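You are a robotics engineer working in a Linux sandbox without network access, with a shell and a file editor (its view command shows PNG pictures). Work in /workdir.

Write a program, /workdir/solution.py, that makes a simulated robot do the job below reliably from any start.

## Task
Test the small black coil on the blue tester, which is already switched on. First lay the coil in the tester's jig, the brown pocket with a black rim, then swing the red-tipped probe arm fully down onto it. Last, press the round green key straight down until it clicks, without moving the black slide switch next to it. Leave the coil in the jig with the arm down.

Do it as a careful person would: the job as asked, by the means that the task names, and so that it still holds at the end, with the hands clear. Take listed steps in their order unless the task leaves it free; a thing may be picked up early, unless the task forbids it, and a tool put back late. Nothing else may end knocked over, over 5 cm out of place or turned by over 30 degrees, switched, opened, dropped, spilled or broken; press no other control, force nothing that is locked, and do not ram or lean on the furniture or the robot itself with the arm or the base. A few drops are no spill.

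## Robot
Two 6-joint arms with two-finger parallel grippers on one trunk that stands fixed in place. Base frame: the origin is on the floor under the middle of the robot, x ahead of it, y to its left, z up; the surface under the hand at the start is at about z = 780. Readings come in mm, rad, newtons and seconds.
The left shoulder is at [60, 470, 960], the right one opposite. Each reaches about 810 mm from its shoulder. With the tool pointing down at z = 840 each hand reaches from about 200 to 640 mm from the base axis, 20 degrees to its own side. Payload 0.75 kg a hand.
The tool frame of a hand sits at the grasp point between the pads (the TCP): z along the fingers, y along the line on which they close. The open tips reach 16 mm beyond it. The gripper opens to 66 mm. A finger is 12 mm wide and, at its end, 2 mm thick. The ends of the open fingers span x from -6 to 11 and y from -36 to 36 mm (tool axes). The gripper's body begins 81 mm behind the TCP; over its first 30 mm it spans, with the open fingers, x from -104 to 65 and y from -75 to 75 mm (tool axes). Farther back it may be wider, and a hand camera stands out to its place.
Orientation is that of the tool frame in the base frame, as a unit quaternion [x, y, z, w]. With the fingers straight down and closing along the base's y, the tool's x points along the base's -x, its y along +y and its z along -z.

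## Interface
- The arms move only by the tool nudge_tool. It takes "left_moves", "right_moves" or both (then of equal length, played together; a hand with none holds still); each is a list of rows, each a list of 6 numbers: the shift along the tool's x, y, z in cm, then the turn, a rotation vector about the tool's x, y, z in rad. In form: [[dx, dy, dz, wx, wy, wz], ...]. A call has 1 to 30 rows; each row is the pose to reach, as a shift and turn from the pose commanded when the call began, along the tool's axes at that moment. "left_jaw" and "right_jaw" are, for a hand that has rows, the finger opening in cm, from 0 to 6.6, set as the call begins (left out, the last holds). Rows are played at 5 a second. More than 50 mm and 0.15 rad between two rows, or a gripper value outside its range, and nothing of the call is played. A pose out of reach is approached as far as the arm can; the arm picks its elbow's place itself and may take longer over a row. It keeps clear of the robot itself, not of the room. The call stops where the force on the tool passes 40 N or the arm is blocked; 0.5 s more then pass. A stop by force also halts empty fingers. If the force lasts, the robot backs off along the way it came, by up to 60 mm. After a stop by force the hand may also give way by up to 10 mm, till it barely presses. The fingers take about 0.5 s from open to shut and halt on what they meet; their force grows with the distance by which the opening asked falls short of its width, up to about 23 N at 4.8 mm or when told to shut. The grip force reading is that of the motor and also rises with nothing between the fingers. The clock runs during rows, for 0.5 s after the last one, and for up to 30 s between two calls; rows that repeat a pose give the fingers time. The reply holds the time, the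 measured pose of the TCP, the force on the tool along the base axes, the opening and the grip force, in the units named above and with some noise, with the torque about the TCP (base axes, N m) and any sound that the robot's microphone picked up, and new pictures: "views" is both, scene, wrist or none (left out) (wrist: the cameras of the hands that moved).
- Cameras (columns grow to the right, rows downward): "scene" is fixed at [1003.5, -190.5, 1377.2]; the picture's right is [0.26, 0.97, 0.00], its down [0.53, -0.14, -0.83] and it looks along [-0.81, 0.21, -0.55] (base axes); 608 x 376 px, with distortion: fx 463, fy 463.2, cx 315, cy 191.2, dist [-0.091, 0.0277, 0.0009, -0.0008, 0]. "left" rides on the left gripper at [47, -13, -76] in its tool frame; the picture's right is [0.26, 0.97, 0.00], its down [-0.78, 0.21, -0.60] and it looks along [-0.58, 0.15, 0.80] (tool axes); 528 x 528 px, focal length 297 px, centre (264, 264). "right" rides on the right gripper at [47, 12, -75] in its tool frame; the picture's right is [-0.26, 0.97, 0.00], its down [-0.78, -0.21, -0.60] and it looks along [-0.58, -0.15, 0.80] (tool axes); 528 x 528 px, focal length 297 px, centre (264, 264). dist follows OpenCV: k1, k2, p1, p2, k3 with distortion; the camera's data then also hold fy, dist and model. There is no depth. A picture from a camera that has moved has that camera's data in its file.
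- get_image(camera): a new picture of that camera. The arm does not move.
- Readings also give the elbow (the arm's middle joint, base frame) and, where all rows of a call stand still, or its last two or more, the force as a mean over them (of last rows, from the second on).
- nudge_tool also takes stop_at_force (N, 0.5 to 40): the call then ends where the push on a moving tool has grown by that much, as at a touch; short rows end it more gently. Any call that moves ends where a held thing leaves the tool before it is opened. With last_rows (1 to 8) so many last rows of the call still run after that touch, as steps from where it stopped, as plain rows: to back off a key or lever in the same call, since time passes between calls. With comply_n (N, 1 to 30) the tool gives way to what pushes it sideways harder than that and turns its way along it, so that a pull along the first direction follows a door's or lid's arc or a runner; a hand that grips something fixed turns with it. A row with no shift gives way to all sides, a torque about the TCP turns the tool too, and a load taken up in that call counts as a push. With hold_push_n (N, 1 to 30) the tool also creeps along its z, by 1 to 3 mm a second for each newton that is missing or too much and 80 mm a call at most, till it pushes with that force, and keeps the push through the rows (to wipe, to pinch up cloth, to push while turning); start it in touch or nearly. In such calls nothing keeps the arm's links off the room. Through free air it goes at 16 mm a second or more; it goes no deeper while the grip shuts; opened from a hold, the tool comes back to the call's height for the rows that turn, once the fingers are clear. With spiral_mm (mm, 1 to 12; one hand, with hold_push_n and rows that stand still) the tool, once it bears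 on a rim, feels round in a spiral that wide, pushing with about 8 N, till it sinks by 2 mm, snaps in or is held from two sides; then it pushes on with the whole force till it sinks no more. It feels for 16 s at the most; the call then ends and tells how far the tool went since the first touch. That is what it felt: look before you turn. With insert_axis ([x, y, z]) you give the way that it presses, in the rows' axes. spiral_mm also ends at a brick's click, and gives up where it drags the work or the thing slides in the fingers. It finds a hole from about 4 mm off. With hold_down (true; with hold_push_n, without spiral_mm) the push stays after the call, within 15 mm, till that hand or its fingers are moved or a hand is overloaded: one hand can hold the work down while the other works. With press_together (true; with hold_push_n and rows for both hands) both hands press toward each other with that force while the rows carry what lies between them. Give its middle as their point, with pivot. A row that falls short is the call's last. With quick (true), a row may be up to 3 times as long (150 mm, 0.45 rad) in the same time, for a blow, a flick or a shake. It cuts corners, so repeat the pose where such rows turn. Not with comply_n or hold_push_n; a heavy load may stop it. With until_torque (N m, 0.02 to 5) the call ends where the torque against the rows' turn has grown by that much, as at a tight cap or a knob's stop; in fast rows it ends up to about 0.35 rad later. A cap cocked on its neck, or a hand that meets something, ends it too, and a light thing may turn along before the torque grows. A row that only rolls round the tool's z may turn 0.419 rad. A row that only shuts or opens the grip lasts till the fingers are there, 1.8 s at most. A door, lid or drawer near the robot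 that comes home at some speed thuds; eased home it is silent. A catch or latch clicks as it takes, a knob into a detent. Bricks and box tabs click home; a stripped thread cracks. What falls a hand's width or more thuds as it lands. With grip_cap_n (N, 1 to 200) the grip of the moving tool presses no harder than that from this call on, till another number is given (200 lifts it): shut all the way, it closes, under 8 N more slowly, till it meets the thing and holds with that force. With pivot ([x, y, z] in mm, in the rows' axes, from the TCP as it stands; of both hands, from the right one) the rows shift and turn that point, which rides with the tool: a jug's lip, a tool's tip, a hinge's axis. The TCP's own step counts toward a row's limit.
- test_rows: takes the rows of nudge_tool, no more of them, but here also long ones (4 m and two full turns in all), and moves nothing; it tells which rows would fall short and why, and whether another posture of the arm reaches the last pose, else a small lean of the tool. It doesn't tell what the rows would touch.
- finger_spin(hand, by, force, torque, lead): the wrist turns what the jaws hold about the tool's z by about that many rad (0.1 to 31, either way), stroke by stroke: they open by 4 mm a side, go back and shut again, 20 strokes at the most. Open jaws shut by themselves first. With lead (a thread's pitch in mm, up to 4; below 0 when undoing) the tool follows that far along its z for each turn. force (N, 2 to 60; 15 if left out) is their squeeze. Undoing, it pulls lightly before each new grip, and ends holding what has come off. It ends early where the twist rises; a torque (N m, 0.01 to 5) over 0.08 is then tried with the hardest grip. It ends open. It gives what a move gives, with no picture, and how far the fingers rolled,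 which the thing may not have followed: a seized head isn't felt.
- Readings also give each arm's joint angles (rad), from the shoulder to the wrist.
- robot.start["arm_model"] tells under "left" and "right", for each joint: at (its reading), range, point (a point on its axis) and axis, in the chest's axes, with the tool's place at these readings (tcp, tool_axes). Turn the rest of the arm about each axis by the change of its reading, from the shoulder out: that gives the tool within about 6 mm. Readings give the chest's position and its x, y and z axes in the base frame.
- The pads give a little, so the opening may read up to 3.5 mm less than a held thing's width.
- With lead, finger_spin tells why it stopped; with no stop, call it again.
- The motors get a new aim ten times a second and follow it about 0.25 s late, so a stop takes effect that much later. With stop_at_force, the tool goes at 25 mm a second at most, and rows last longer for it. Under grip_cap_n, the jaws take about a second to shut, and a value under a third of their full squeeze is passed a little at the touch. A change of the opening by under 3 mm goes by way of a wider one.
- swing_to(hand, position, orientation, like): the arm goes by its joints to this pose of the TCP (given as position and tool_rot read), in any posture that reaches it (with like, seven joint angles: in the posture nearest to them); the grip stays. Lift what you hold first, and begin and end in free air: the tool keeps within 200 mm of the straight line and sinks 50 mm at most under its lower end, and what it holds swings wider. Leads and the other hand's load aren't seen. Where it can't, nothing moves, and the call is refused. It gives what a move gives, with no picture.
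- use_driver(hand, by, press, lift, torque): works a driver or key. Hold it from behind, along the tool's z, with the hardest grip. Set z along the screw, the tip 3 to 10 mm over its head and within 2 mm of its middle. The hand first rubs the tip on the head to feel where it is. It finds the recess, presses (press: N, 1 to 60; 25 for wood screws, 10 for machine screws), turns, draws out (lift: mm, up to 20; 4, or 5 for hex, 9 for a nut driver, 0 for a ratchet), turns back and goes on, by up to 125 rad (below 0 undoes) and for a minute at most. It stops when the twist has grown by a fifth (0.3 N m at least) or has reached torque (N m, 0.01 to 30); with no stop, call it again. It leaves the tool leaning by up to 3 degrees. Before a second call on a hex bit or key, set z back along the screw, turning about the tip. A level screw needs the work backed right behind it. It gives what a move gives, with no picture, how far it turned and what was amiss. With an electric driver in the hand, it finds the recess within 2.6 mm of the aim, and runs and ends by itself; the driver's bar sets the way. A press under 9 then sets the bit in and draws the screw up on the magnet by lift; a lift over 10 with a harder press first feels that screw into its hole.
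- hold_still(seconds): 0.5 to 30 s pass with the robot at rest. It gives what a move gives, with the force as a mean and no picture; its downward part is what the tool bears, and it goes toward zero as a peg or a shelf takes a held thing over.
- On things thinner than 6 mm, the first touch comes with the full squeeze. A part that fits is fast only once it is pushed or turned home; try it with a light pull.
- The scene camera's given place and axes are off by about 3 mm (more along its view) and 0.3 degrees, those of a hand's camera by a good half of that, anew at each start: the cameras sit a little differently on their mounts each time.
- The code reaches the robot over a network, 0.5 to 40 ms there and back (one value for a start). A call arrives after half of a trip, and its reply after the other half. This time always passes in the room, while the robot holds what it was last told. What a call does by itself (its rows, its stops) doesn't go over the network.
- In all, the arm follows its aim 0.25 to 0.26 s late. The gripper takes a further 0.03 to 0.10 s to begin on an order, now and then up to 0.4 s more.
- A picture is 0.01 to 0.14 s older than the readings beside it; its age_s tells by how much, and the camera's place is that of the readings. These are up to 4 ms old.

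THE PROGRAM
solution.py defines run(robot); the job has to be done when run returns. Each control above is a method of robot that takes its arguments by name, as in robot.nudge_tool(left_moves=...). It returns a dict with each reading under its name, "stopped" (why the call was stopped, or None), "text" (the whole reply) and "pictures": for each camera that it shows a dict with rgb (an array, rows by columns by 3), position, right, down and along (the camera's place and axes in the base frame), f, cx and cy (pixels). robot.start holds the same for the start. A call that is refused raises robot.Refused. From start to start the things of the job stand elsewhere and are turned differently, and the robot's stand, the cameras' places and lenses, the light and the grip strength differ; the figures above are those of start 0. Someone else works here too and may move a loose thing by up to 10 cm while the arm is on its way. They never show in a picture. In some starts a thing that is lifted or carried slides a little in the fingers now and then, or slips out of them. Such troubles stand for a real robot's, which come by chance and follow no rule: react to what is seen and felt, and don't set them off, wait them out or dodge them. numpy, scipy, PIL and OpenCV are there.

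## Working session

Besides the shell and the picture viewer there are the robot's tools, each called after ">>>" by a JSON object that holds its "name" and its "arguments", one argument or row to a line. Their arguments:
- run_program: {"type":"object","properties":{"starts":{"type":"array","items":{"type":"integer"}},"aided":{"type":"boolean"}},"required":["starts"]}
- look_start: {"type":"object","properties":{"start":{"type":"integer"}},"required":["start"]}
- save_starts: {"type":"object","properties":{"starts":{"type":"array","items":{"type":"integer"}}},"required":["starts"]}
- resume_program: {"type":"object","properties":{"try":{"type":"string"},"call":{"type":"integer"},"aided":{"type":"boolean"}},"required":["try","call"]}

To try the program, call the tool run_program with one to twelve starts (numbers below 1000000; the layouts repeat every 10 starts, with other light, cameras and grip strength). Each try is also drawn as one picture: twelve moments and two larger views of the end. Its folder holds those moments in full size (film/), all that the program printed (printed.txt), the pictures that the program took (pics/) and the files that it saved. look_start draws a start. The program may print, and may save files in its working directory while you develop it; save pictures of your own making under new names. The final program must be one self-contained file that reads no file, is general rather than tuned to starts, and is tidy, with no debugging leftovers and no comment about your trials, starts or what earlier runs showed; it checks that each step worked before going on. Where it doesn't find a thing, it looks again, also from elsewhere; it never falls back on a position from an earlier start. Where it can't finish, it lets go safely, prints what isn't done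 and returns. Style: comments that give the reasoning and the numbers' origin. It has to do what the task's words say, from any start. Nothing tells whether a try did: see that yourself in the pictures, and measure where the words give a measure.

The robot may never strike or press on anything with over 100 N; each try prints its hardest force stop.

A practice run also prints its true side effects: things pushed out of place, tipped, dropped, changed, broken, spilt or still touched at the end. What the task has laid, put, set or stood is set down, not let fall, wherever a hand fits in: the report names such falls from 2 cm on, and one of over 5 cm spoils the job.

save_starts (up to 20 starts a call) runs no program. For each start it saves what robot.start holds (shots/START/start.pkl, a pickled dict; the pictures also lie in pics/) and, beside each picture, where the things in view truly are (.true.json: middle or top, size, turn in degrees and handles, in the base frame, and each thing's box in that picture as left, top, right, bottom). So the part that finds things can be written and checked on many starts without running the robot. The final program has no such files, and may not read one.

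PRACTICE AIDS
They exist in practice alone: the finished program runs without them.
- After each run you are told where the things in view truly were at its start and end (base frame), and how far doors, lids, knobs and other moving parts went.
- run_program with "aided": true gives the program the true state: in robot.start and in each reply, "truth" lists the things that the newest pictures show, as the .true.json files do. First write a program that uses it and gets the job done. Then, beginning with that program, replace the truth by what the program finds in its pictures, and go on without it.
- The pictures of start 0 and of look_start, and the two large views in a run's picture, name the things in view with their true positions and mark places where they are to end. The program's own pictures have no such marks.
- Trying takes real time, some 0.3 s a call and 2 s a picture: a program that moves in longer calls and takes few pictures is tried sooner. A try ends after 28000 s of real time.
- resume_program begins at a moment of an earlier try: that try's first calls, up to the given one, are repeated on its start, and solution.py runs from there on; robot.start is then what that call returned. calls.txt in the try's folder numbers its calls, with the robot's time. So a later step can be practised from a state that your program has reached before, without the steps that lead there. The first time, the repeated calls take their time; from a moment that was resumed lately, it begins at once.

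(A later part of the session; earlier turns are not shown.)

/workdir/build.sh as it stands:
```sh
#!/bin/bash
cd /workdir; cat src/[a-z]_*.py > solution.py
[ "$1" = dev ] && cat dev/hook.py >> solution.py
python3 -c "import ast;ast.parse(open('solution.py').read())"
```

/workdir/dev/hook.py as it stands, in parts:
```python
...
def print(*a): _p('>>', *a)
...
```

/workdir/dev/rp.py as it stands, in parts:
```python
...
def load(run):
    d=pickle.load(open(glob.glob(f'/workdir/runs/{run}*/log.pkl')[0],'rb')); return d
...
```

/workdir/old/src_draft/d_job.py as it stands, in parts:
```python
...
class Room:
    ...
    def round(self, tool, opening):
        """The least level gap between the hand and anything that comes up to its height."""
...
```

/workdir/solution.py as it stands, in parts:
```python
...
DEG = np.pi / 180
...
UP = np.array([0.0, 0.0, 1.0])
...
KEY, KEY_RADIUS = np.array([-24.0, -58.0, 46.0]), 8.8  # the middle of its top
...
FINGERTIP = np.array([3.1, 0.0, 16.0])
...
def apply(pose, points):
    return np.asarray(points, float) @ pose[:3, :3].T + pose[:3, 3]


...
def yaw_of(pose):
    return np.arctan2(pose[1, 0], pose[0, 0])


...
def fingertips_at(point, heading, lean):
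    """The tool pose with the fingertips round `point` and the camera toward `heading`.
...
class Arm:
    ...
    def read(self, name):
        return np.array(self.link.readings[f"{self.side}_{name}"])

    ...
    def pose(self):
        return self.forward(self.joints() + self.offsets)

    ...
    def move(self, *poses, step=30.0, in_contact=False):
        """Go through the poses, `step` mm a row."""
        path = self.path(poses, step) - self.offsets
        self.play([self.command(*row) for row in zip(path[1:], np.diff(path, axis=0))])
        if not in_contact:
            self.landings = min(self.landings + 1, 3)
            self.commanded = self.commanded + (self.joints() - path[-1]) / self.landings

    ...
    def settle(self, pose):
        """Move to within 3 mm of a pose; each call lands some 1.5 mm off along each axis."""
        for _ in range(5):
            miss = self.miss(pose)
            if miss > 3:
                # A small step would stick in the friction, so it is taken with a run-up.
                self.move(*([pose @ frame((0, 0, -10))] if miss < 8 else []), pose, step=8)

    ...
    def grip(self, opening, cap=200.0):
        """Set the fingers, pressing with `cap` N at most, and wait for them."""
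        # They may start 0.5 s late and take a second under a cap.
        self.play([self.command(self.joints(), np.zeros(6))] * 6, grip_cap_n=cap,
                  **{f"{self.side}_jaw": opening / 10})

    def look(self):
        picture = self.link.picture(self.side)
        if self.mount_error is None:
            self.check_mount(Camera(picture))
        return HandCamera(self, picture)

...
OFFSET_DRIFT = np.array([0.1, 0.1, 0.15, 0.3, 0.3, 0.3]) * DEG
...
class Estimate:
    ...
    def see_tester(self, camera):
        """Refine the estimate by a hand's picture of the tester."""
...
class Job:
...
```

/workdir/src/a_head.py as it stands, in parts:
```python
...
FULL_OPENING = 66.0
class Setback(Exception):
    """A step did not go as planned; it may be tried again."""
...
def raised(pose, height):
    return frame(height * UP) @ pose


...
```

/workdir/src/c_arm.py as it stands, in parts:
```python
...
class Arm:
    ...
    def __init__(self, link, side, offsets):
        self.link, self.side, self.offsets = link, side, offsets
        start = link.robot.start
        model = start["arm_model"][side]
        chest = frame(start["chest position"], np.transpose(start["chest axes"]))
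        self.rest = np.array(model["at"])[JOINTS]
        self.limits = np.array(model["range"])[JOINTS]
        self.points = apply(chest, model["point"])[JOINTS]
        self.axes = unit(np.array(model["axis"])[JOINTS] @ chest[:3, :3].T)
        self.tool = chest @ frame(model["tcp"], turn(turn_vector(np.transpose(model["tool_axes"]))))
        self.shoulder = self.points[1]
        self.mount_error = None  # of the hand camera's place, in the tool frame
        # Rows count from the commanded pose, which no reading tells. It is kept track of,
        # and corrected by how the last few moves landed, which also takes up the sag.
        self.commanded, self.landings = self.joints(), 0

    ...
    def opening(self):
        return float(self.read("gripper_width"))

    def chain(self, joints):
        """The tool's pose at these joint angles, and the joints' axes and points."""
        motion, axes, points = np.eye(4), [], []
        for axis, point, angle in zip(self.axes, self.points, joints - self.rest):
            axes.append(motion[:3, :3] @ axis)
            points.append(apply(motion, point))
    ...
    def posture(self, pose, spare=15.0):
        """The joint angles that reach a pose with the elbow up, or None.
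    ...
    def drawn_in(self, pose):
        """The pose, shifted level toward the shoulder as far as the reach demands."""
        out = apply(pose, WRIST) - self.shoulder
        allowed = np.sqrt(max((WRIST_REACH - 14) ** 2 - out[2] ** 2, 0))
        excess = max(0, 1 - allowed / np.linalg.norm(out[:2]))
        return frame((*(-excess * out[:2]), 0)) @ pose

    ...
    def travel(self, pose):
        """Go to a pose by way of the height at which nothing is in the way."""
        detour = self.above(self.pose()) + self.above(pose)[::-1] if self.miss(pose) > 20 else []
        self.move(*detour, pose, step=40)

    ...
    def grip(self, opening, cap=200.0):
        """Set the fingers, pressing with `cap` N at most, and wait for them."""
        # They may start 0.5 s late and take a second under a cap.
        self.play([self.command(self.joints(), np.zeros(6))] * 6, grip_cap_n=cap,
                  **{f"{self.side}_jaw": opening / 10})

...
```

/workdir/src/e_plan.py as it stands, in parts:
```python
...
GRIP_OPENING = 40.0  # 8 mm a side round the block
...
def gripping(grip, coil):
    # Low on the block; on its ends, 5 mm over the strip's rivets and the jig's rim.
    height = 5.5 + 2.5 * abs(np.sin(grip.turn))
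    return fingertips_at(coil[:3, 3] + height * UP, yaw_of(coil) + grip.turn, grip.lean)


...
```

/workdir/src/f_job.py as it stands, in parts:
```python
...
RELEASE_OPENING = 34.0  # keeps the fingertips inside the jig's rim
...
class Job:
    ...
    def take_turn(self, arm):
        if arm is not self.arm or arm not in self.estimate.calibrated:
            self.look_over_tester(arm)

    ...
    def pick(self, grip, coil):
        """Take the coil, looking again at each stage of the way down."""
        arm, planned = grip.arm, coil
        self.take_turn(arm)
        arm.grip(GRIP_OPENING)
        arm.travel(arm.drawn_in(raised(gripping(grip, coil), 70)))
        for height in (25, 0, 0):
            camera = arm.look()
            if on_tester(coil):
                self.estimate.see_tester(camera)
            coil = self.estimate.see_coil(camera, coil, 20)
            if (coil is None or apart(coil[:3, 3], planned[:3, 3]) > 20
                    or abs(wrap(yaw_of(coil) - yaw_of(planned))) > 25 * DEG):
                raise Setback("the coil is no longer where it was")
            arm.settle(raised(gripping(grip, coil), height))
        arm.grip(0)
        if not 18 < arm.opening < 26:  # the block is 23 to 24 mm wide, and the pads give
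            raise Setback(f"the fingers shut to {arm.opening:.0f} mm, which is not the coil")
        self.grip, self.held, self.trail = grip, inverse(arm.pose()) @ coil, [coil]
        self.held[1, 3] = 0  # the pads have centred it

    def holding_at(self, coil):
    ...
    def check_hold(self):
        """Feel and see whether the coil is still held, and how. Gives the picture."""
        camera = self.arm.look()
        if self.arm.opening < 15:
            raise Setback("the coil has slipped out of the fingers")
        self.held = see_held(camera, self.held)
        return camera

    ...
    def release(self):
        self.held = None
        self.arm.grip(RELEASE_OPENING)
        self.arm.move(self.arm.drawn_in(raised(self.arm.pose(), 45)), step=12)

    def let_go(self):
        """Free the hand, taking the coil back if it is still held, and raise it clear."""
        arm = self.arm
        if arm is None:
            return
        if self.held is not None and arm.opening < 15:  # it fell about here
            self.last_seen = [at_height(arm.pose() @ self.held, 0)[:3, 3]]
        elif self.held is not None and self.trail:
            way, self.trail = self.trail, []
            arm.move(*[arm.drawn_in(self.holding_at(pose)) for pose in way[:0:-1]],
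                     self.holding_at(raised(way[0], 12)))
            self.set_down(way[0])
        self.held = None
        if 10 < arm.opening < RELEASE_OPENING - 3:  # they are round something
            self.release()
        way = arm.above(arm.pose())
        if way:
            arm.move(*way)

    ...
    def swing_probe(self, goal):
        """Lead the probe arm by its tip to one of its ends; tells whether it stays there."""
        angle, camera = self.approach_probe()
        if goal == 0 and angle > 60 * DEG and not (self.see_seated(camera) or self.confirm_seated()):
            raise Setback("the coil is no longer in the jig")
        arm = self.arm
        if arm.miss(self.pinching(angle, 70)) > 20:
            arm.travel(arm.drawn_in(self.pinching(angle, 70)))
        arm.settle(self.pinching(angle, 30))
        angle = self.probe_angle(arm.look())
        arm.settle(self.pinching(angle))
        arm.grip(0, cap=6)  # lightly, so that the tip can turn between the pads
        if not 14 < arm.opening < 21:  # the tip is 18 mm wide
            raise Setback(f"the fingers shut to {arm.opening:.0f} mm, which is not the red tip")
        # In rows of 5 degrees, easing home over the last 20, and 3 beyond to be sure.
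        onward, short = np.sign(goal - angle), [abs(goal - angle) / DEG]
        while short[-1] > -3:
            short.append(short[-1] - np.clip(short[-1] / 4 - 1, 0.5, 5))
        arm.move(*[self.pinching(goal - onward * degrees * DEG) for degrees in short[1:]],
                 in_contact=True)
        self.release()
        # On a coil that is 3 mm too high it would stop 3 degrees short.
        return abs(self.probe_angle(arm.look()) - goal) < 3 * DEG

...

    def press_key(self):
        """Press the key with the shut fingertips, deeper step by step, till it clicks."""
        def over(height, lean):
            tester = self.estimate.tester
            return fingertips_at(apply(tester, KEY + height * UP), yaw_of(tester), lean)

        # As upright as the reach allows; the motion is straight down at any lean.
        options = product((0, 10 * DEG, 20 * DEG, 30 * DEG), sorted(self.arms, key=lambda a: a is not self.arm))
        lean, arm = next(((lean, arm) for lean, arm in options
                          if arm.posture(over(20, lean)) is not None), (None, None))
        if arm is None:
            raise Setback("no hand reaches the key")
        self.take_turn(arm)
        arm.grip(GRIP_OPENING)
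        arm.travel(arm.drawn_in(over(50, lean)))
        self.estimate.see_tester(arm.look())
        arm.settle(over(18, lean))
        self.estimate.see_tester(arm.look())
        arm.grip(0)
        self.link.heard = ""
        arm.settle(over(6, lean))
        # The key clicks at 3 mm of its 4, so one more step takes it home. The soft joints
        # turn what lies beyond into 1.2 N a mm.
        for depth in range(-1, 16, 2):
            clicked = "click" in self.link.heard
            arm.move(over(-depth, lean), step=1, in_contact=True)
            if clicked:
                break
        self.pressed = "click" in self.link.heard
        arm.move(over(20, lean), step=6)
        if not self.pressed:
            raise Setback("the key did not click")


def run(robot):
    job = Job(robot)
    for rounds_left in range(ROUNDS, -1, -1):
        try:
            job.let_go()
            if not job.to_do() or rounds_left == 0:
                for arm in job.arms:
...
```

```bash
cd /workdir && tail -32 runs/013_start34/log.txt | cut -c1-330; echo ....; tail -12 runs/013_start31/log.txt | cut -c1-200; echo ...; tail -12 runs/013_start37/log.txt | cut -c1-200; cat dev/ov.py
```

```text
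  [76] tester 103 {'panel': 1.0, 'display': 1.0, 'jig': 0.7, 'key': 0.85}  
  [78] t=101.4 left to [402.  60. 832.] miss [-0.1  0.4 -1.3] F [ 1.8 -1.7  5.4] w 0.0
  [79] t=102.8 left to [402.  60. 827.] miss [-0.1  0.8 -0.3] F [ 4.1 -3.5  6.2] w 0.0
  [80] t=103.7 left to [402.  60. 825.] miss [ 0.7 -1.   1.8] F [-15.4  17.7   1.4] w 0.0
  [81] !! None ['heard: click, click, click, click']
  [81] t=105.0 left to [402.  60. 823.] miss [ 0.6 -0.5  2.2] F [ 2.9 -3.7  7.5] w 0.0
  [82] !! stopped in row 5 (left hand): the force on the tool passed its limit at 40 N (the readings are from after the stop); the commanded pose is now the measured one ['heard: click', 'stops so far: 1, the hardest at 40 N', 'stopped in row 5 (left hand): the force on the tool passed its limit at 40 N (the readings are from af
  [82] t=106.7 left to [402.  60. 821.] miss [-1.1 -2.8  4.5] F [-2.6  1.6 -0.3] w 0.8
>> Setback: the left arm was stopped: stopped in row 5 (left hand): the force on the tool passed its limit at 40 N (the readings are from after the stop); the commanded pose is now the measured one.
  [83] !! None ['stops so far: 1, the hardest at 40 N']
  [83] t=108.9 left to [ 384.   78. 1020.] miss [ 0.2 -0.2  0.6] F [ 0.3  0.  -8.4] w 0.0
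  [84] !! None ['stops so far: 1, the hardest at 40 N']
  [85] !! None ['stops so far: 1, the hardest at 40 N']
  [85] t=112.6 left to [402.  60. 876.] miss [ 0.4 -1.6  1.7] F [ 1.4 -2.6  6.4] w 40.1
  [86] tester 117 {'panel': 1.0, 'display': 1.04, 'jig': 0.63, 'key': 1.0}  
  [87] !! None ['stops so far: 1, the hardest at 40 N']
  [87] t=114.3 left to [402.  61. 844.] miss [ 0.2 -1.   0.4] F [ 1.7 -4.6  5.5] w 40.1
  [88] tester 106 {'panel': 1.0, 'display': 0.92, 'jig': 0.7, 'key': 1.0}  
  [89] !! None ['stops so far: 1, the hardest at 40 N']
  [90] !! None ['stops so far: 1, the hardest at 40 N']
  [90] t=117.1 left to [402.  61. 832.] miss [ 0.6 -1.2  0.3] F [ 2.4 -4.5  5.7] w 0.0
  [91] !! None ['heard: click', 'stops so far: 1, the hardest at 40 N']
  [91] t=118.8 left to [402.  61. 827.] miss [-0.2 -0.1 -0.4] F [-8.8  9.4  2.6] w 0.0
  [92] !! None ['stops so far: 1, the hardest at 40 N']
  [92] t=119.7 left to [402.  61. 825.] miss [ 0.1 -0.3  2.1] F [-13.6  17.9   1.3] w 0.0
  [93] !! None ['stops so far: 1, the hardest at 40 N']
  [93] t=121.1 left to [402.  61. 846.] miss [ 0.2  0.2 -4.2] F [-0.3  2.1 -8.2] w 0.0
  [94] !! None ['stops so far: 1, the hardest at 40 N']
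  [94] t=123.0 left to [ 385.   82. 1020.] miss [ 0.2 -0.4 -0.6] F [-0.4  0.7 -8.3] w 0.0
  [95] !! None ['stops so far: 1, the hardest at 40 N']
  [96] !! None ['stops so far: 1, the hardest at 40 N']
  [96] t=131.7 left to [ 300.  376. 1020.] miss [-2.   0.7  3.4] F [ 9.7 -5.2  3.1] w 0.0
....
  [60] tester 127 {'panel': 0.98, 'display': 1.0, 'jig': 0.46, 'key': 1.0}  
  [61] t=95.5 right to [394. -39. 844.] miss [ 0.  -0.3 -1.4] F [2.9 3.  5.8] w 40.0
  [62] tester 108 {'panel': 0.98, 'display': 1.0, 'jig': 0.53, 'key': 0.85}  
  [64] t=98.3 right to [394. -39. 832.] miss [-0.1 -0.8 -1. ] F [3.  3.4 5.9] w 0.0
  [65] t=99.8 right to [394. -39. 827.] miss [-0.6 -0.9 -0.6] F [-1.5 -3.7  6.2] w 0.0
  [66] !! None ['heard: click, click, click, click']
  [66] t=100.8 right to [394. -39. 825.] miss [ 0.4 -0.4  0.3] F [ 9.5 10.7 -0.7] w 0.0
  [67] t=101.9 right to [394. -39. 823.] miss [0.4 0.1 1.7] F [ 8.4 10.   5.1] w 0.0
  [68] !! None ['heard: click, click']
  [68] t=103.2 right to [394. -39. 846.] miss [ 0.4 -1.2 -5.1] F [ 0.3 -1.2 -8.6] w 0.0
  [69] t=105.2 right to [ 371.  -72. 1020.] miss [ 1.1  0.6 -2.2] F [-0.8 -0.1 -8.2] w 0.0
  [71] t=113.9 right to [ 300. -376. 1020.] miss [-1.5 -1.1  2.8] F [11.3  5.6  4.3] w 0.0
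...
  [80] tester 122 {'panel': 1.0, 'display': 1.0, 'jig': 0.44, 'key': 0.77}  
  [81] t=115.6 right to [401. -41. 844.] miss [-0.5  0.6 -0.7] F [3.9 4.5 6.1] w 39.8
  [82] tester 98 {'panel': 0.98, 'display': 1.0, 'jig': 0.37, 'key': 0.85}  
  [84] t=118.4 right to [401. -41. 832.] miss [-1.2  0.3 -1.4] F [1.9 3.5 6.3] w 0.0
  [85] t=119.7 right to [401. -41. 827.] miss [-0.9  0.4  1.1] F [1.5 4.4 6.9] w 0.0
  [86] !! None ['heard: click, click, click, click']
  [86] t=121.0 right to [401. -41. 825.] miss [-0.7  0.6  1.9] F [1.9 4.  8. ] w 0.0
  [87] !! None ['heard: click, click, click, click']
  [87] t=122.5 right to [401. -41. 823.] miss [-0.9  0.6  2.8] F [0.3 3.3 7.3] w 0.0
  [88] t=123.8 right to [401. -41. 846.] miss [-0.3 -0.2 -4.8] F [ -2.1  -2.3 -10. ] w 0.0
  [89] t=125.8 right to [ 374.  -75. 1020.] miss [-0.5  0.9 -1.6] F [-1.8 -1.5 -9.9] w 0.0
  [91] t=134.5 right to [ 300. -376. 1020.] miss [-1.3 -1.5  2.2] F [12.8  6.5  3.9] w 0.0
# overlay the logged fits: ov.py RUN first last [scale] [crop]
exec(open('/workdir/dev/rp.py').read())
d=load(sys.argv[1]); a,b=int(sys.argv[2]),int(sys.argv[3]); sc=float(sys.argv[4]) if len(sys.argv)>4 else 1; crop=int(sys.argv[5]) if len(sys.argv)>5 else None
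ims=[]; state=np.zeros(15)
for i,(c,args,r) in enumerate(d['log']):
    ns=[(t,n) for k,t,n in d['notes'] if k==i]
    for t,n in ns:
        if t in('tester','coil','jig'): state=n['state'][:15]
    if c!='get_image' or not a<=i+1<=b: continue
    job=job_at(d,i,state); cam=cam_at(d,i,job,ns[-1][1]['mount'] if ns else None); items=[]
    for t,n in ns:
        if t=='tester': items.append((job.estimate.tester,tester_outline))
        if t in('coil','jig'): items.append((n['obj'],coil_outline))
        if t=='held': items.append((cam.pose@inverse(cam.mount)@n['obj'],coil_outline))
        if t=='probe': items.append((job.estimate.tester@probe_pose(n['state'][0])@frame(n['state'][1:4]),red_tip_outline))
    im=draw(pic(d,i)[1]['rgb'],cam,items,sc,crop if items else None)
    if crop and not items: im=cv2.resize(im,(crop,crop))
    cv2.putText(im,str(i+1),(5,20),0,.7,(255,255,0),2); ims.append(im)
sheet(ims,min(len(ims),int(sys.argv[6]) if len(sys.argv)>6 else 3))
```

```bash
cd /workdir && cat dev/rp.py; python3 dev/ov.py 013_start33 42 61 2.5 560 4 2>&1 | tail -3; python3 - <<'E'
import pickle,glob,numpy as np
from scipy.spatial.transform import Rotation as R
for p in sorted(glob.glob('/workdir/runs/01[0-3]_*/log.pkl')):
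    d=pickle.load(open(p,'rb')); out=[]
    for i,(c,a,r) in enumerate(d['log']):
        if 'click' in str(r.get('heard','')):
            side='left' if 'left_moves' in a else 'right'
            z=R.from_quat(r[side+'_tool_rot']).as_matrix()[:,2]
            out.append((side,round(np.degrees(np.arccos(-z[2]))),str(r['heard']).count('click')))
    print(p.split('/')[-2],out)
E
```

```text
# replay helpers: exec solution, rebuild cameras from a run's log
import pickle,types,glob,time,sys
exec(open('/workdir/solution.py').read()); globals().pop('print',None)
def load(run):
    d=pickle.load(open(glob.glob(f'/workdir/runs/{run}*/log.pkl')[0],'rb')); return d
def job_at(d,i,state=None):
    """job with readings as after call i (0-based)"""
    job=Job(types.SimpleNamespace(start=d['start'])); job.state=job.estimate.state
    for a in job.arms: a.mount_error=np.zeros(3)
    for c,a,r in d['log'][:i+1]: job.link.readings.update(r)
    if state is not None: job.state[:]=state[:len(job.state)]
    return job
def pic(d,i):
    p=d['log'][i][2]['pictures']; side=list(p)[0]; return side,p[side]
def cam_at(d,i,job,mount=None):
    side,p=pic(d,i)
    if side=='scene': return Camera(p)
    arm=[a for a in job.arms if a.side==side][0]
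    c=HandCamera(arm,p)
    if mount is not None: c.mount=mount; c.pose=c.pose_with(arm.offsets)
    return c
COL=dict(panel=(255,0,0),display=(255,0,255),jig=(0,255,0),key=(255,255,0),red=(0,255,255),black=(0,255,0),brass=(255,0,0),copper=(0,128,255))
def draw(rgb,cam,items,sc=2,crop=None,mask=True):
    im=cv2.resize(rgb,None,fx=sc,fy=sc,interpolation=cv2.INTER_CUBIC)
    if mask:
        m=cv2.resize(cam.open,None,fx=sc,fy=sc,interpolation=cv2.INTER_NEAREST)
        im[(m==0)&(cv2.dilate(m,np.ones((3,3)))>0)]=(0,0,255)
    allp=[]
    for pose,outline in items:
        rel=inverse(cam.pose)@pose
        for kind,pts,_ in outline(rel):
            for p in (cam.pixels(apply(rel,pts))+.5)*sc-.5:
                allp.append(p); cv2.circle(im,tuple(int(v) for v in np.round(p)),1,COL.get(kind,(255,255,255)),-1)
    if crop:
        c=np.clip(np.mean(allp,0),crop/2,np.array(im.shape[1::-1])-crop/2).astype(int); im=im[c[1]-crop//2:c[1]+crop//2,c[0]-crop//2:c[0]+crop//2]
    return im
def sheet(ims,nc,out='/workdir/dev/m.png'):
    h=max(i.shape[0] for i in ims);w=max(i.shape[1] for i in ims)
    M=np.zeros((h*((len(ims)+nc-1)//nc),w*nc,3),np.uint8)
    for k,i in enumerate(ims): M[k//nc*h:k//nc*h+i.shape[0],k%nc*w:k%nc*w+i.shape[1]]=i
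    cv2.imwrite(out,M[...,::-1])
010_start10 [('left', 20, 1)]
010_start11 [('right', 2, 3), ('right', 3, 1)]
010_start12 [('left', 3, 4)]
010_start13 [('left', 3, 1)]
012_start24 [('left', 3, 1)]
012_start25 [('left', 11, 1)]
012_start26 [('left', 11, 1)]
012_start27 [('right', 2, 1)]
012_start28 [('left', 9, 1)]
012_start29 [('right', 2, 1)]
013_start30 [('left', 19, 1)]
013_start31 [('right', 3, 4), ('right', 2, 2)]
013_start32 [('left', 13, 1)]
013_start33 [('left', 4, 1)]
013_start34 [('left', 3, 4), ('left', 2, 1), ('left', 4, 1)]
013_start35 [('left', 11, 1)]
013_start36 [('left', 11, 2)]
013_start37 [('right', 2, 4), ('right', 2, 4)]
013_start38 [('left', 9, 1)]
013_start39 [('right', 2, 2)]
013_start40 [('left', 19, 1)]
013_start41 [('right', 3, 4)]
```

View /workdir/dev/m.png

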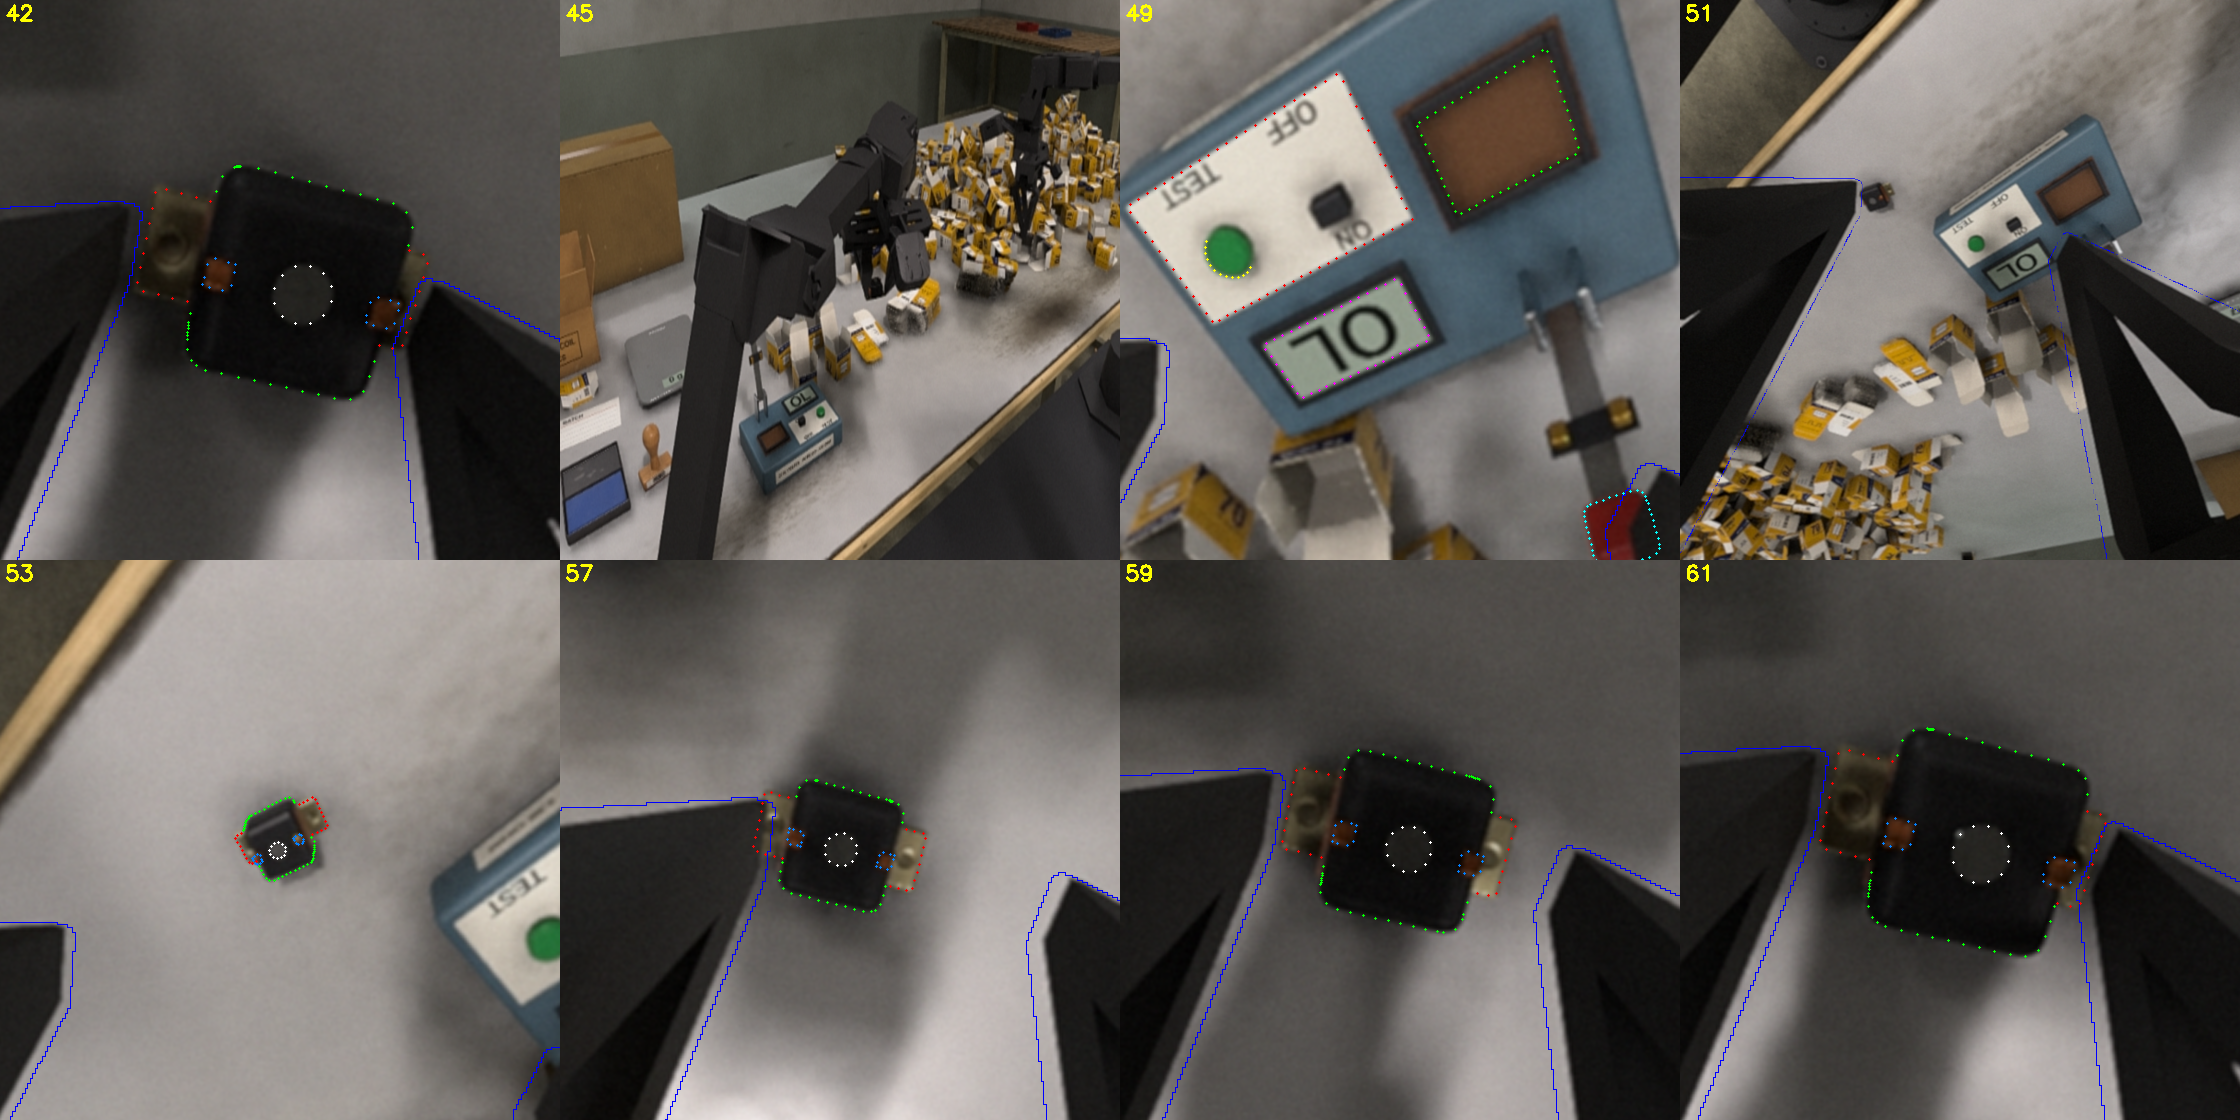

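```bash
cd /workdir && cat > dev/mk_exp.py <<'E'
# mk_exp.py RUN call expfile : solution.py = src + hook + experiment with the state logged at that call
import sys,pickle,glob,subprocess,numpy as np
run,call,exp=sys.argv[1],int(sys.argv[2]),sys.argv[3]
d=pickle.load(open(f'/workdir/runs/{run}/log.pkl','rb'))
state=[n['state'][:15] for k,t,n in d['notes'] if k<call and t=='tester'][-1]
src=''.join(open(f).read() for f in sorted(glob.glob('/workdir/src/[a-z]_*.py')))
open('/workdir/solution.py','w').write(src+f'\nSTATE=np.array({state.tolist()})\nMODEL={d["start"]["arm_model"]!r}\n'+open(exp).read()+open('/workdir/dev/hook.py').read())
E
cat > dev/exp_key.py <<'E'

def run(robot):
    robot.start.setdefault("arm_model", MODEL)
    job = Job(robot); est = job.estimate
    est.state[:] = STATE; est.tester_known = True
    est.cov = np.diag([*OFFSET_DRIFT, *OFFSET_DRIFT, 1, 1, .01]) ** 2 * 4
    arm = min(job.arms, key=lambda a: a.pose()[2, 3]); job.arm = arm
    def over(height, lean, dx=0):
        t = est.tester
        return fingertips_at(apply(t, KEY + height * UP + (dx, 0, 0)), yaw_of(t), lean)
    res = []
    for lean, dx, jaw in [(20, 4, 0), (20, 4, 0), (20, 4, 0), (20, 0, 0), (20, 0, 0), (30, 4, 0), (30, 4, 0), (12, 4, 0), (12, 4, 0), (0, 0, 4), (0, 0, 4), (0, 0, 0), (0, 0, 0)]:
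        l = lean * DEG
        try:
            arm.grip(40); arm.move(over(30, l, dx)); arm.move(over(18, l, dx)); est.see_tester(arm.look()); arm.grip(jaw)
            job.link.heard = ""
            arm.settle(over(7, l, dx)); tr = []
            for depth in range(-3, 16, 2):
                clicked = "click" in job.link.heard
                arm.move(over(-depth, l, dx), step=1, in_contact=True)
                tr.append((depth, round(apply(arm.pose(), FINGERTIP)[2] - 826, 1), job.link.heard.count("click")))
                if clicked: break
            arm.move(over(20, l, dx), step=6)
            builtins.print(lean, dx, jaw, job.link.heard.count("click"), [(a, float(b), c) for a, b, c in tr])
        except Setback as e:
            builtins.print(lean, dx, jaw, str(e)[:90]); arm.move(over(20, l, dx), step=6)
E
python3 dev/mk_exp.py 013_start37 82 dev/exp_key.py; sed -n 78,88p runs/013_start37/calls.txt | cut -c1-150
```

```text
78 112.9 s nudge_tool
79 114.2 s nudge_tool
80 114.2 s get_image
81 115.6 s nudge_tool
82 115.6 s get_image
83 117.5 s nudge_tool
84 118.4 s nudge_tool
85 119.7 s nudge_tool
86 121.0 s nudge_tool
87 122.5 s nudge_tool
88 123.8 s nudge_tool
```

>>> {"name": "resume_program", "arguments": {
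  "try": "013_start37",
  "call": 82
}}

```text
start 37: the program ran to its end; ended at 294 s after 146 calls; force stops 0; side effects: none; picture: runs/014_start37/film.png
truly, at the start (base frame, mm): pulser coil middle [283.0, -142.0, 790.0], turned 57.0 degrees; tester jig top [407.0, 65.0, 822.0], turned -90.0 degrees; probe arm middle [476.0, 65.0, 910.0], turned to 105.0 degrees (shut 0.0, open 105.0); test key middle [397.0, -38.0, 824.0], slid to -0.0 (shut 0.0, open 4.0); tester switch middle [400.0, 5.0, 825.0], slid to 16.0 (shut 0.0, open 16.0); coil tester middle [421.0, 20.0, 818.0], turned -90.0 degrees; rubber stamp middle [520.0, 270.0, 819.0], turned -82.0 degrees; far-side dust flap middle [515.0, -41.0, 834.0], turned to -14.8 degrees (shut 90.0, open 0.0); lid tuck middle [541.0, -70.0, 873.0], turned to 15.3 degrees (shut 90.0, open 0.0); label-side dust flap middle [505.0, -88.0, 834.0], turned to -11.5 degrees (shut 90.0, open 0.0); far-side dust flap middle [514.0, -137.0, 834.0], turned to -6.1 degrees (shut 90.0, open 0.0); lid tuck middle [555.0, -156.0, 871.0], turned to 15.3 degrees (shut 90.0, open 0.0); carton lid middle [536.0, -69.0, 847.0], turned to -14.3 degrees (shut 90.0, open 0.0); label-side dust flap middle [516.0, -184.0, 834.0], turned to -11.9 degrees (shut 90.0, open 0.0); lid middle [300.0, 540.0, 990.0], turned -90.0 degrees; carton lid middle [545.0, -157.0, 845.0], turned to -24.4 degrees (shut 90.0, open 0.0)
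truly, at the end (base frame, mm): pulser coil middle [407.0, 64.0, 832.0], turned 91.0 degrees; tester jig top [407.0, 64.0, 822.0], turned -90.0 degrees; probe arm middle [399.0, 64.0, 850.0], turned to -0.0 degrees (shut 0.0, open 105.0); test key middle [397.0, -39.0, 824.0], slid to -0.0 (shut 0.0, open 4.0); tester switch middle [400.0, 4.0, 825.0], slid to 16.0 (shut 0.0, open 16.0); coil tester middle [421.0, 19.0, 818.0], turned -90.0 degrees; far-side dust flap middle [515.0, -41.0, 834.0], turned to -14.8 degrees (shut 90.0, open 0.0); label-side dust flap middle [505.0, -88.0, 834.0], turned to -11.5 degrees (shut 90.0, open 0.0); open carton middle [510.0, -65.0, 802.0], turned -99.0 degrees; carton lid middle [536.0, -69.0, 847.0], turned to -14.3 degrees (shut 90.0, open 0.0); lid tuck middle [541.0, -70.0, 873.0], turned to 15.3 degrees (shut 90.0, open 0.0); lid middle [300.0, 540.0, 990.0], turned -90.0 degrees; water bottle middle [300.0, 540.0, 886.0], turned -90.0 degrees; open carton middle [620.0, -150.0, 802.0], turned -94.0 degrees; rubber stamp middle [520.0, 270.0, 819.0], turned -82.0 degrees; bench scale tare button middle [694.0, 125.0, 799.0], slid to -0.0 (shut 0.0, open 2.0)
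truly, parts that move: probe arm turns from 0 (shut) to 105 (open) degrees: 105 at the start, -0 to 105 on the way, -0 at the end; test key slides from 0 (shut) to 4 (open) mm: -0 at the start, -0 to 4 on the way, -0 at the end; tester switch slides from 0 (shut) to 16 (open) mm: 16 at the start, 16 to 16 on the way, 16 at the end; far-side dust flap turns from 90 (shut) to 0 (open) degrees: -14.8 at the start, -14.8 to -14.8 on the way, -14.8 at the end; lid tuck turns from 90 (shut) to 0 (open) degrees: 15.3 at the start, 15.3 to 15.3 on the way, 15.3 at the end; label-side dust flap turns from 90 (shut) to 0 (open) degrees: -11.5 at the start, -11.5 to -11.5 on the way, -11.5 at the end; far-side dust flap turns from 90 (shut) to 0 (open) degrees: -6.1 at the start, -6.1 to -6.1 on the way, -6.1 at the end; lid tuck turns from 90 (shut) to 0 (open) degrees: 15.3 at the start, 15.3 to 15.3 on the way, 15.3 at the end
20 4 0 1 [(-3, 3.5, 0), (-1, 3.8, 0), (1, 3.3, 0), (3, 1.1, 1), (5, 0.8, 1)]
20 4 0 1 [(-3, 4.5, 0), (-1, 4.5, 0), (1, 1.7, 1), (3, 1.3, 1)]
20 4 0 1 [(-3, 6.3, 0), (-1, 3.5, 0), (1, 3.0, 0), (3, 2.7, 1), (5, 1.2, 1)]
20 0 0 1 [(-3, 5.6, 0), (-1, 3.3, 0), (1, 2.3, 1), (3, 1.5, 1)]
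20 0 0 1 [(-3, 3.7, 0), (-1, 3.0, 1), (1, 1.8, 1)]
30 4 0 2 [(-3, 4.2, 0), (-1, 3.2, 1), (1, 3.2, 2)]
30 4 0 1 [(-3, 4.8, 0), (-1, 3.7, 1), (1, 2.6, 1)]
12 4 0 1 [(-3, 3.4, 0), (-1, 3.0, 0), (1, 1.4, 1), (3, 0.3, 1)]
12 4 0 1 [(-3, 5.1, 0), (-1, 3.4, 0), (1, 2.2, 1), (3, 1.2, 1)]
0 0 4 2 [(-3, 4.4, 0), (-1, 0.8, 1), (1, 1.6, 2)]
0 0 4 2 [(-3, 4.8, 0), (-1, 2.2, 0), (1, 1.0, 0), (3, -0.4, 1), (5, -0.5, 1)]
0 0 0 1 [(-3, 4.5, 0), (-1, 3.4, 0), (1, 0.1, 1), (3, 0.4, 1)]
0 0 0 2 [(-3, 6.8, 0), (-1, 3.3, 0), (1, 0.4, 2), (3, 0.3, 2)]
```

```bash
cd /workdir && python3 - <<'E'
import pickle,glob,numpy as np
np.set_printoptions(precision=1,suppress=True,linewidth=170)
for run in ['013_start33','013_start37','013_start41','013_start30','013_start32','013_start31']:
    d=pickle.load(open(f'runs/{run}/log.pkl','rb')); print(run)
    for i,(c,a,r) in enumerate(d['log']):
        if c=='nudge_tool' and 14<r['left_gripper_width']<20.5:
            print('  ',i+1,len(a.get('left_moves',[])),r['t'],np.array(r['left_position']),np.array(r['left_ft_force']),r['left_gripper_width'],r['left_grasp_force'],r.get('heard'))
E
grep -n -B6 -A6 thud runs/013_start41/log.txt | cut -c1-160
```

```text
013_start33
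   83 6 106.7 [512.5 148.  943.1] [ 0.8  1.9 -0.3] 17.8 7.0 None
   84 20 111.3 [416.  155.4 882. ] [-13.   10.6  -1.3] 17.9 8.3 None
   85 20 115.8 [415.8 156.3 864. ] [-13.   12.5   3.5] 17.8 7.9 thud
   86 3 117.0 [416.  156.2 863.6] [-15.6  12.7   6.7] 17.9 8.4 None
013_start37
   64 6 78.6 [470.5  56.  945.9] [ 2.3 -4.6  0.5] 17.9 4.8 None
   65 20 83.2 [368.6  61.2 880.1] [-11.3  15.5   1.3] 17.9 4.8 None
   66 20 87.7 [367.7  62.  859. ] [-14.4  20.2   0.4] 17.9 4.8 None
   67 3 88.8 [367.9  62.3 857.9] [-5.6  7.8  3. ] 17.9 4.8 None
013_start41
   45 6 61.6 [468.6  62.3 940.6] [ 2.9 -6.5  1.4] 17.6 6.9 None
   46 20 66.2 [363.8  61.  881.3] [-10.3  16.   -0.7] 18.0 7.4 None
   47 20 70.7 [363.2  61.  863.4] [-10.8  14.9   0. ] 17.6 6.7 None
   48 3 71.9 [363.4  61.4 860.3] [-10.8  14.5   0. ] 17.8 6.9 thud
013_start30
   64 6 79.4 [529.2 120.6 940. ] [ 4.9 -6.9  1.3] 17.8 6.8 None
   65 20 84.0 [419.8 119.6 876.9] [-13.7  16.2  -0.4] 17.8 7.7 None
   66 20 88.6 [419.  119.3 857.5] [-15.5  16.3  -0.1] 17.8 6.8 None
   67 3 89.7 [419.1 119.2 856. ] [-16.4  17.5   0.3] 17.8 7.2 None
013_start32
   65 6 80.1 [471.8 103.2 946.3] [ 4.2 -6.1 -0.1] 18.0 3.3 None
   66 20 84.7 [369.  110.4 880.7] [-11.2  14.8  -0.4] 18.0 6.2 None
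   67 20 89.2 [368.  111.1 861.6] [-10.2  11.2   2.5] 18.0 5.5 None
   68 3 90.3 [367.9 111.3 859. ] [-11.2  12.7   0.6] 18.0 5.3 None
013_start31
   45 6 60.0 [469.   62.4 941.3] [ 2.9 -4.3  0.4] 17.6 6.5 None
   46 20 64.6 [364.1  61.3 882. ] [-10.   14.7  -0.5] 17.9 7.2 None
   47 20 69.1 [363.4  61.2 863. ] [-10.9  14.7   0.3] 17.9 7.2 None
   48 3 70.3 [363.7  61.3 860.9] [-10.5  14.2   2.2] 17.8 6.8 None
42-  [40] coil 68 {'black': 0.26, 'brass': 0.89, 'copper': 1.0, 'core': 1.0} (array([406.04,  61.83, 821.91]), array([-0.4 ,  0.5 , 89.43])) 
43-  [41] t=56.7 left to [464.  61. 954.] miss [-0.1 -1.2  3.3] F [-9.  11.6  1.5] w 40.5
44-  [42] t=58.1 left to [464.  61. 954.] miss [-0.3 -0.8  2.7] F [-8.4 12.9  0.7] w 40.5
45-  [43] tester 109 {'panel': 1.0, 'display': 1.0, 'jig': 0.9}  
46-  [43] probe 41 {'red': 1.0}  [104.27]
47-  [44] t=59.7 left to [486.  61. 935.] miss [-0.1 -0.6  0.3] F [-9.  12.4  1.9] w 40.5
48:  [48] !! None ['heard: thud']
49-  [48] t=71.9 left to [369.  62. 842.] miss [1.6 1.2 1. ] F [-10.8  14.5   0. ] w 17.8
50-  [50] t=75.0 left to [372.  64. 888.] miss [-0.3  1.2 -2.2] F [ 0.2 -1.9 -8.8] w 33.9
51-  [51] tester 128 {'panel': 1.0, 'display': 1.0, 'jig': 0.63, 'key': 1.0}  
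52-  [51] probe 40 {'red': 0.98}  [-1.53]
53-  [52] t=77.0 left to [ 368.   65. 1020.] miss [0.7 0.3 1.8] F [-12.8  16.6  -8.1] w 33.9
54-  [54] t=85.7 left to [ 300.  376. 1020.] miss [-1.7  0.2  2.1] F [11.4 -5.1  2.3] w 33.9
```

```bash
cd /workdir && python3 - <<'E'
def sub(p,old,new):
    s=open(p).read(); assert s.count(old)==1,(p,old); open(p,'w').write(s.replace(old,new))
sub('src/c_arm.py','''        self.mount_error = None  # of the hand camera's place, in the tool frame
''','''        self.mount_error = None  # of the hand camera's place, in the tool frame
        self.told_to_shut = False
''')
sub('src/c_arm.py','''        return float(self.read("gripper_width"))
''','''        return float(self.read("gripper_width"))

    @property
    def squeezing(self):
        """Whether the fingers press on something; nothing here is thinner than 10 mm."""
        return self.told_to_shut and self.opening > 10
''')
sub('src/c_arm.py','''        # They may start 0.5 s late and take a second under a cap.
''','''        self.told_to_shut = opening == 0
        # They may start 0.5 s late and take a second under a cap.
''')
sub('src/e_plan.py','''    # Low on the block; on its ends, 5 mm over the strip's rivets and the jig's rim.
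    height = 5.5 + 2.5 * abs(np.sin(grip.turn))
''','''    # Low on the block, since it may slide; on its ends, 6 mm over the strip's rivets.
    height = 5.5 + 3.5 * abs(np.sin(grip.turn))
''')
sub('src/f_job.py','''        arm.grip(0)
        if not 18 < arm.opening < 26:''','''        arm.grip(0)
        if arm.opening > 30:  # the tips are so low that they have met the strip's ends
            arm.grip(GRIP_OPENING + 4)
            arm.move(*[raised(gripping(grip, coil), height) for height in (12, 2)], step=4)
            arm.grip(0)
        if not 18 < arm.opening < 26:''')
sub('src/f_job.py','''        if self.arm.opening < 15:
            raise Setback("the coil has slipped''','''        if not self.arm.squeezing:
            raise Setback("the coil has slipped''')
sub('src/f_job.py','''        self.arm.grip(RELEASE_OPENING)
''','''        self.arm.grip(np.clip(self.arm.opening + 8, RELEASE_OPENING, FULL_OPENING))
''')
sub('src/f_job.py','''        if self.held is not None and arm.opening < 15:  # it fell about here''','''        if self.held is not None and not arm.squeezing:  # it fell about here''')
sub('src/f_job.py','''        if 10 < arm.opening < RELEASE_OPENING - 3:  # they are round something
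''','''        if arm.squeezing:
''')
sub('src/f_job.py','''        # In rows of 5 degrees, easing home over the last 20, and 3 beyond to be sure.
        onward, short = np.sign(goal - angle), [abs(goal - angle) / DEG]
        while short[-1] > -3:''','''        # In rows of 5 degrees, easing home over the last 20. The tip shifts by up to 3
        # degrees as it turns between the pads, so the hand goes twice that beyond.
        onward, short = np.sign(goal - angle), [abs(goal - angle) / DEG]
        while short[-1] > -6:''')
s=open('src/f_job.py').read()
a=s.index('    def press_key(self):'); b=s.index('def run(robot):')
s=s[:a]+'''    def press_key(self):
        """Press the key straight down with the shut fingertips, step by step, till it clicks."""
        # Flat fingertips make the key chatter, so the hand leans and presses with their
        # rear corner. That lies 4 mm behind their middle, and the key's crown 2 mm over
        # its rim.
        def over(height, lean):
            tester = self.estimate.tester
            point = apply(tester, KEY + (4, 0, 2 + 5 * np.sin(lean) + height))
            return fingertips_at(point, yaw_of(tester), lean)

        arms = sorted(self.arms, key=lambda arm: arm is not self.arm)
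        options = [(arm, lean) for lean in (20 * DEG, 30 * DEG, 12 * DEG) for arm in arms
                   if arm.posture(over(15, lean)) is not None]
        if not options:
            raise Setback("no hand reaches the key")
        arm, lean = options[0]
        self.take_turn(arm)
        arm.grip(GRIP_OPENING)
        arm.travel(arm.drawn_in(over(45, lean)))
        self.estimate.see_tester(arm.look())
        arm.settle(over(15, lean))
        self.estimate.see_tester(arm.look())
        arm.grip(0)
        self.link.heard = ""
        try:
            arm.settle(over(5, lean))
            # The key clicks at 3 mm of its 4, so one more step takes it home. The soft
            # joints turn what lies beyond into 1.2 N a mm.
            for depth in range(1, 18, 2):
                clicked = "click" in self.link.heard
                arm.move(over(-depth, lean), step=1, in_contact=True)
                if clicked:
                    break
        finally:
            self.pressed = "click" in self.link.heard
        arm.move(over(15, lean), step=6)
        if not self.pressed:
            raise Setback("the key did not click")


'''+s[b:]
open('src/f_job.py','w').write(s)
E
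./build.sh dev
```

```text
(no output)
```

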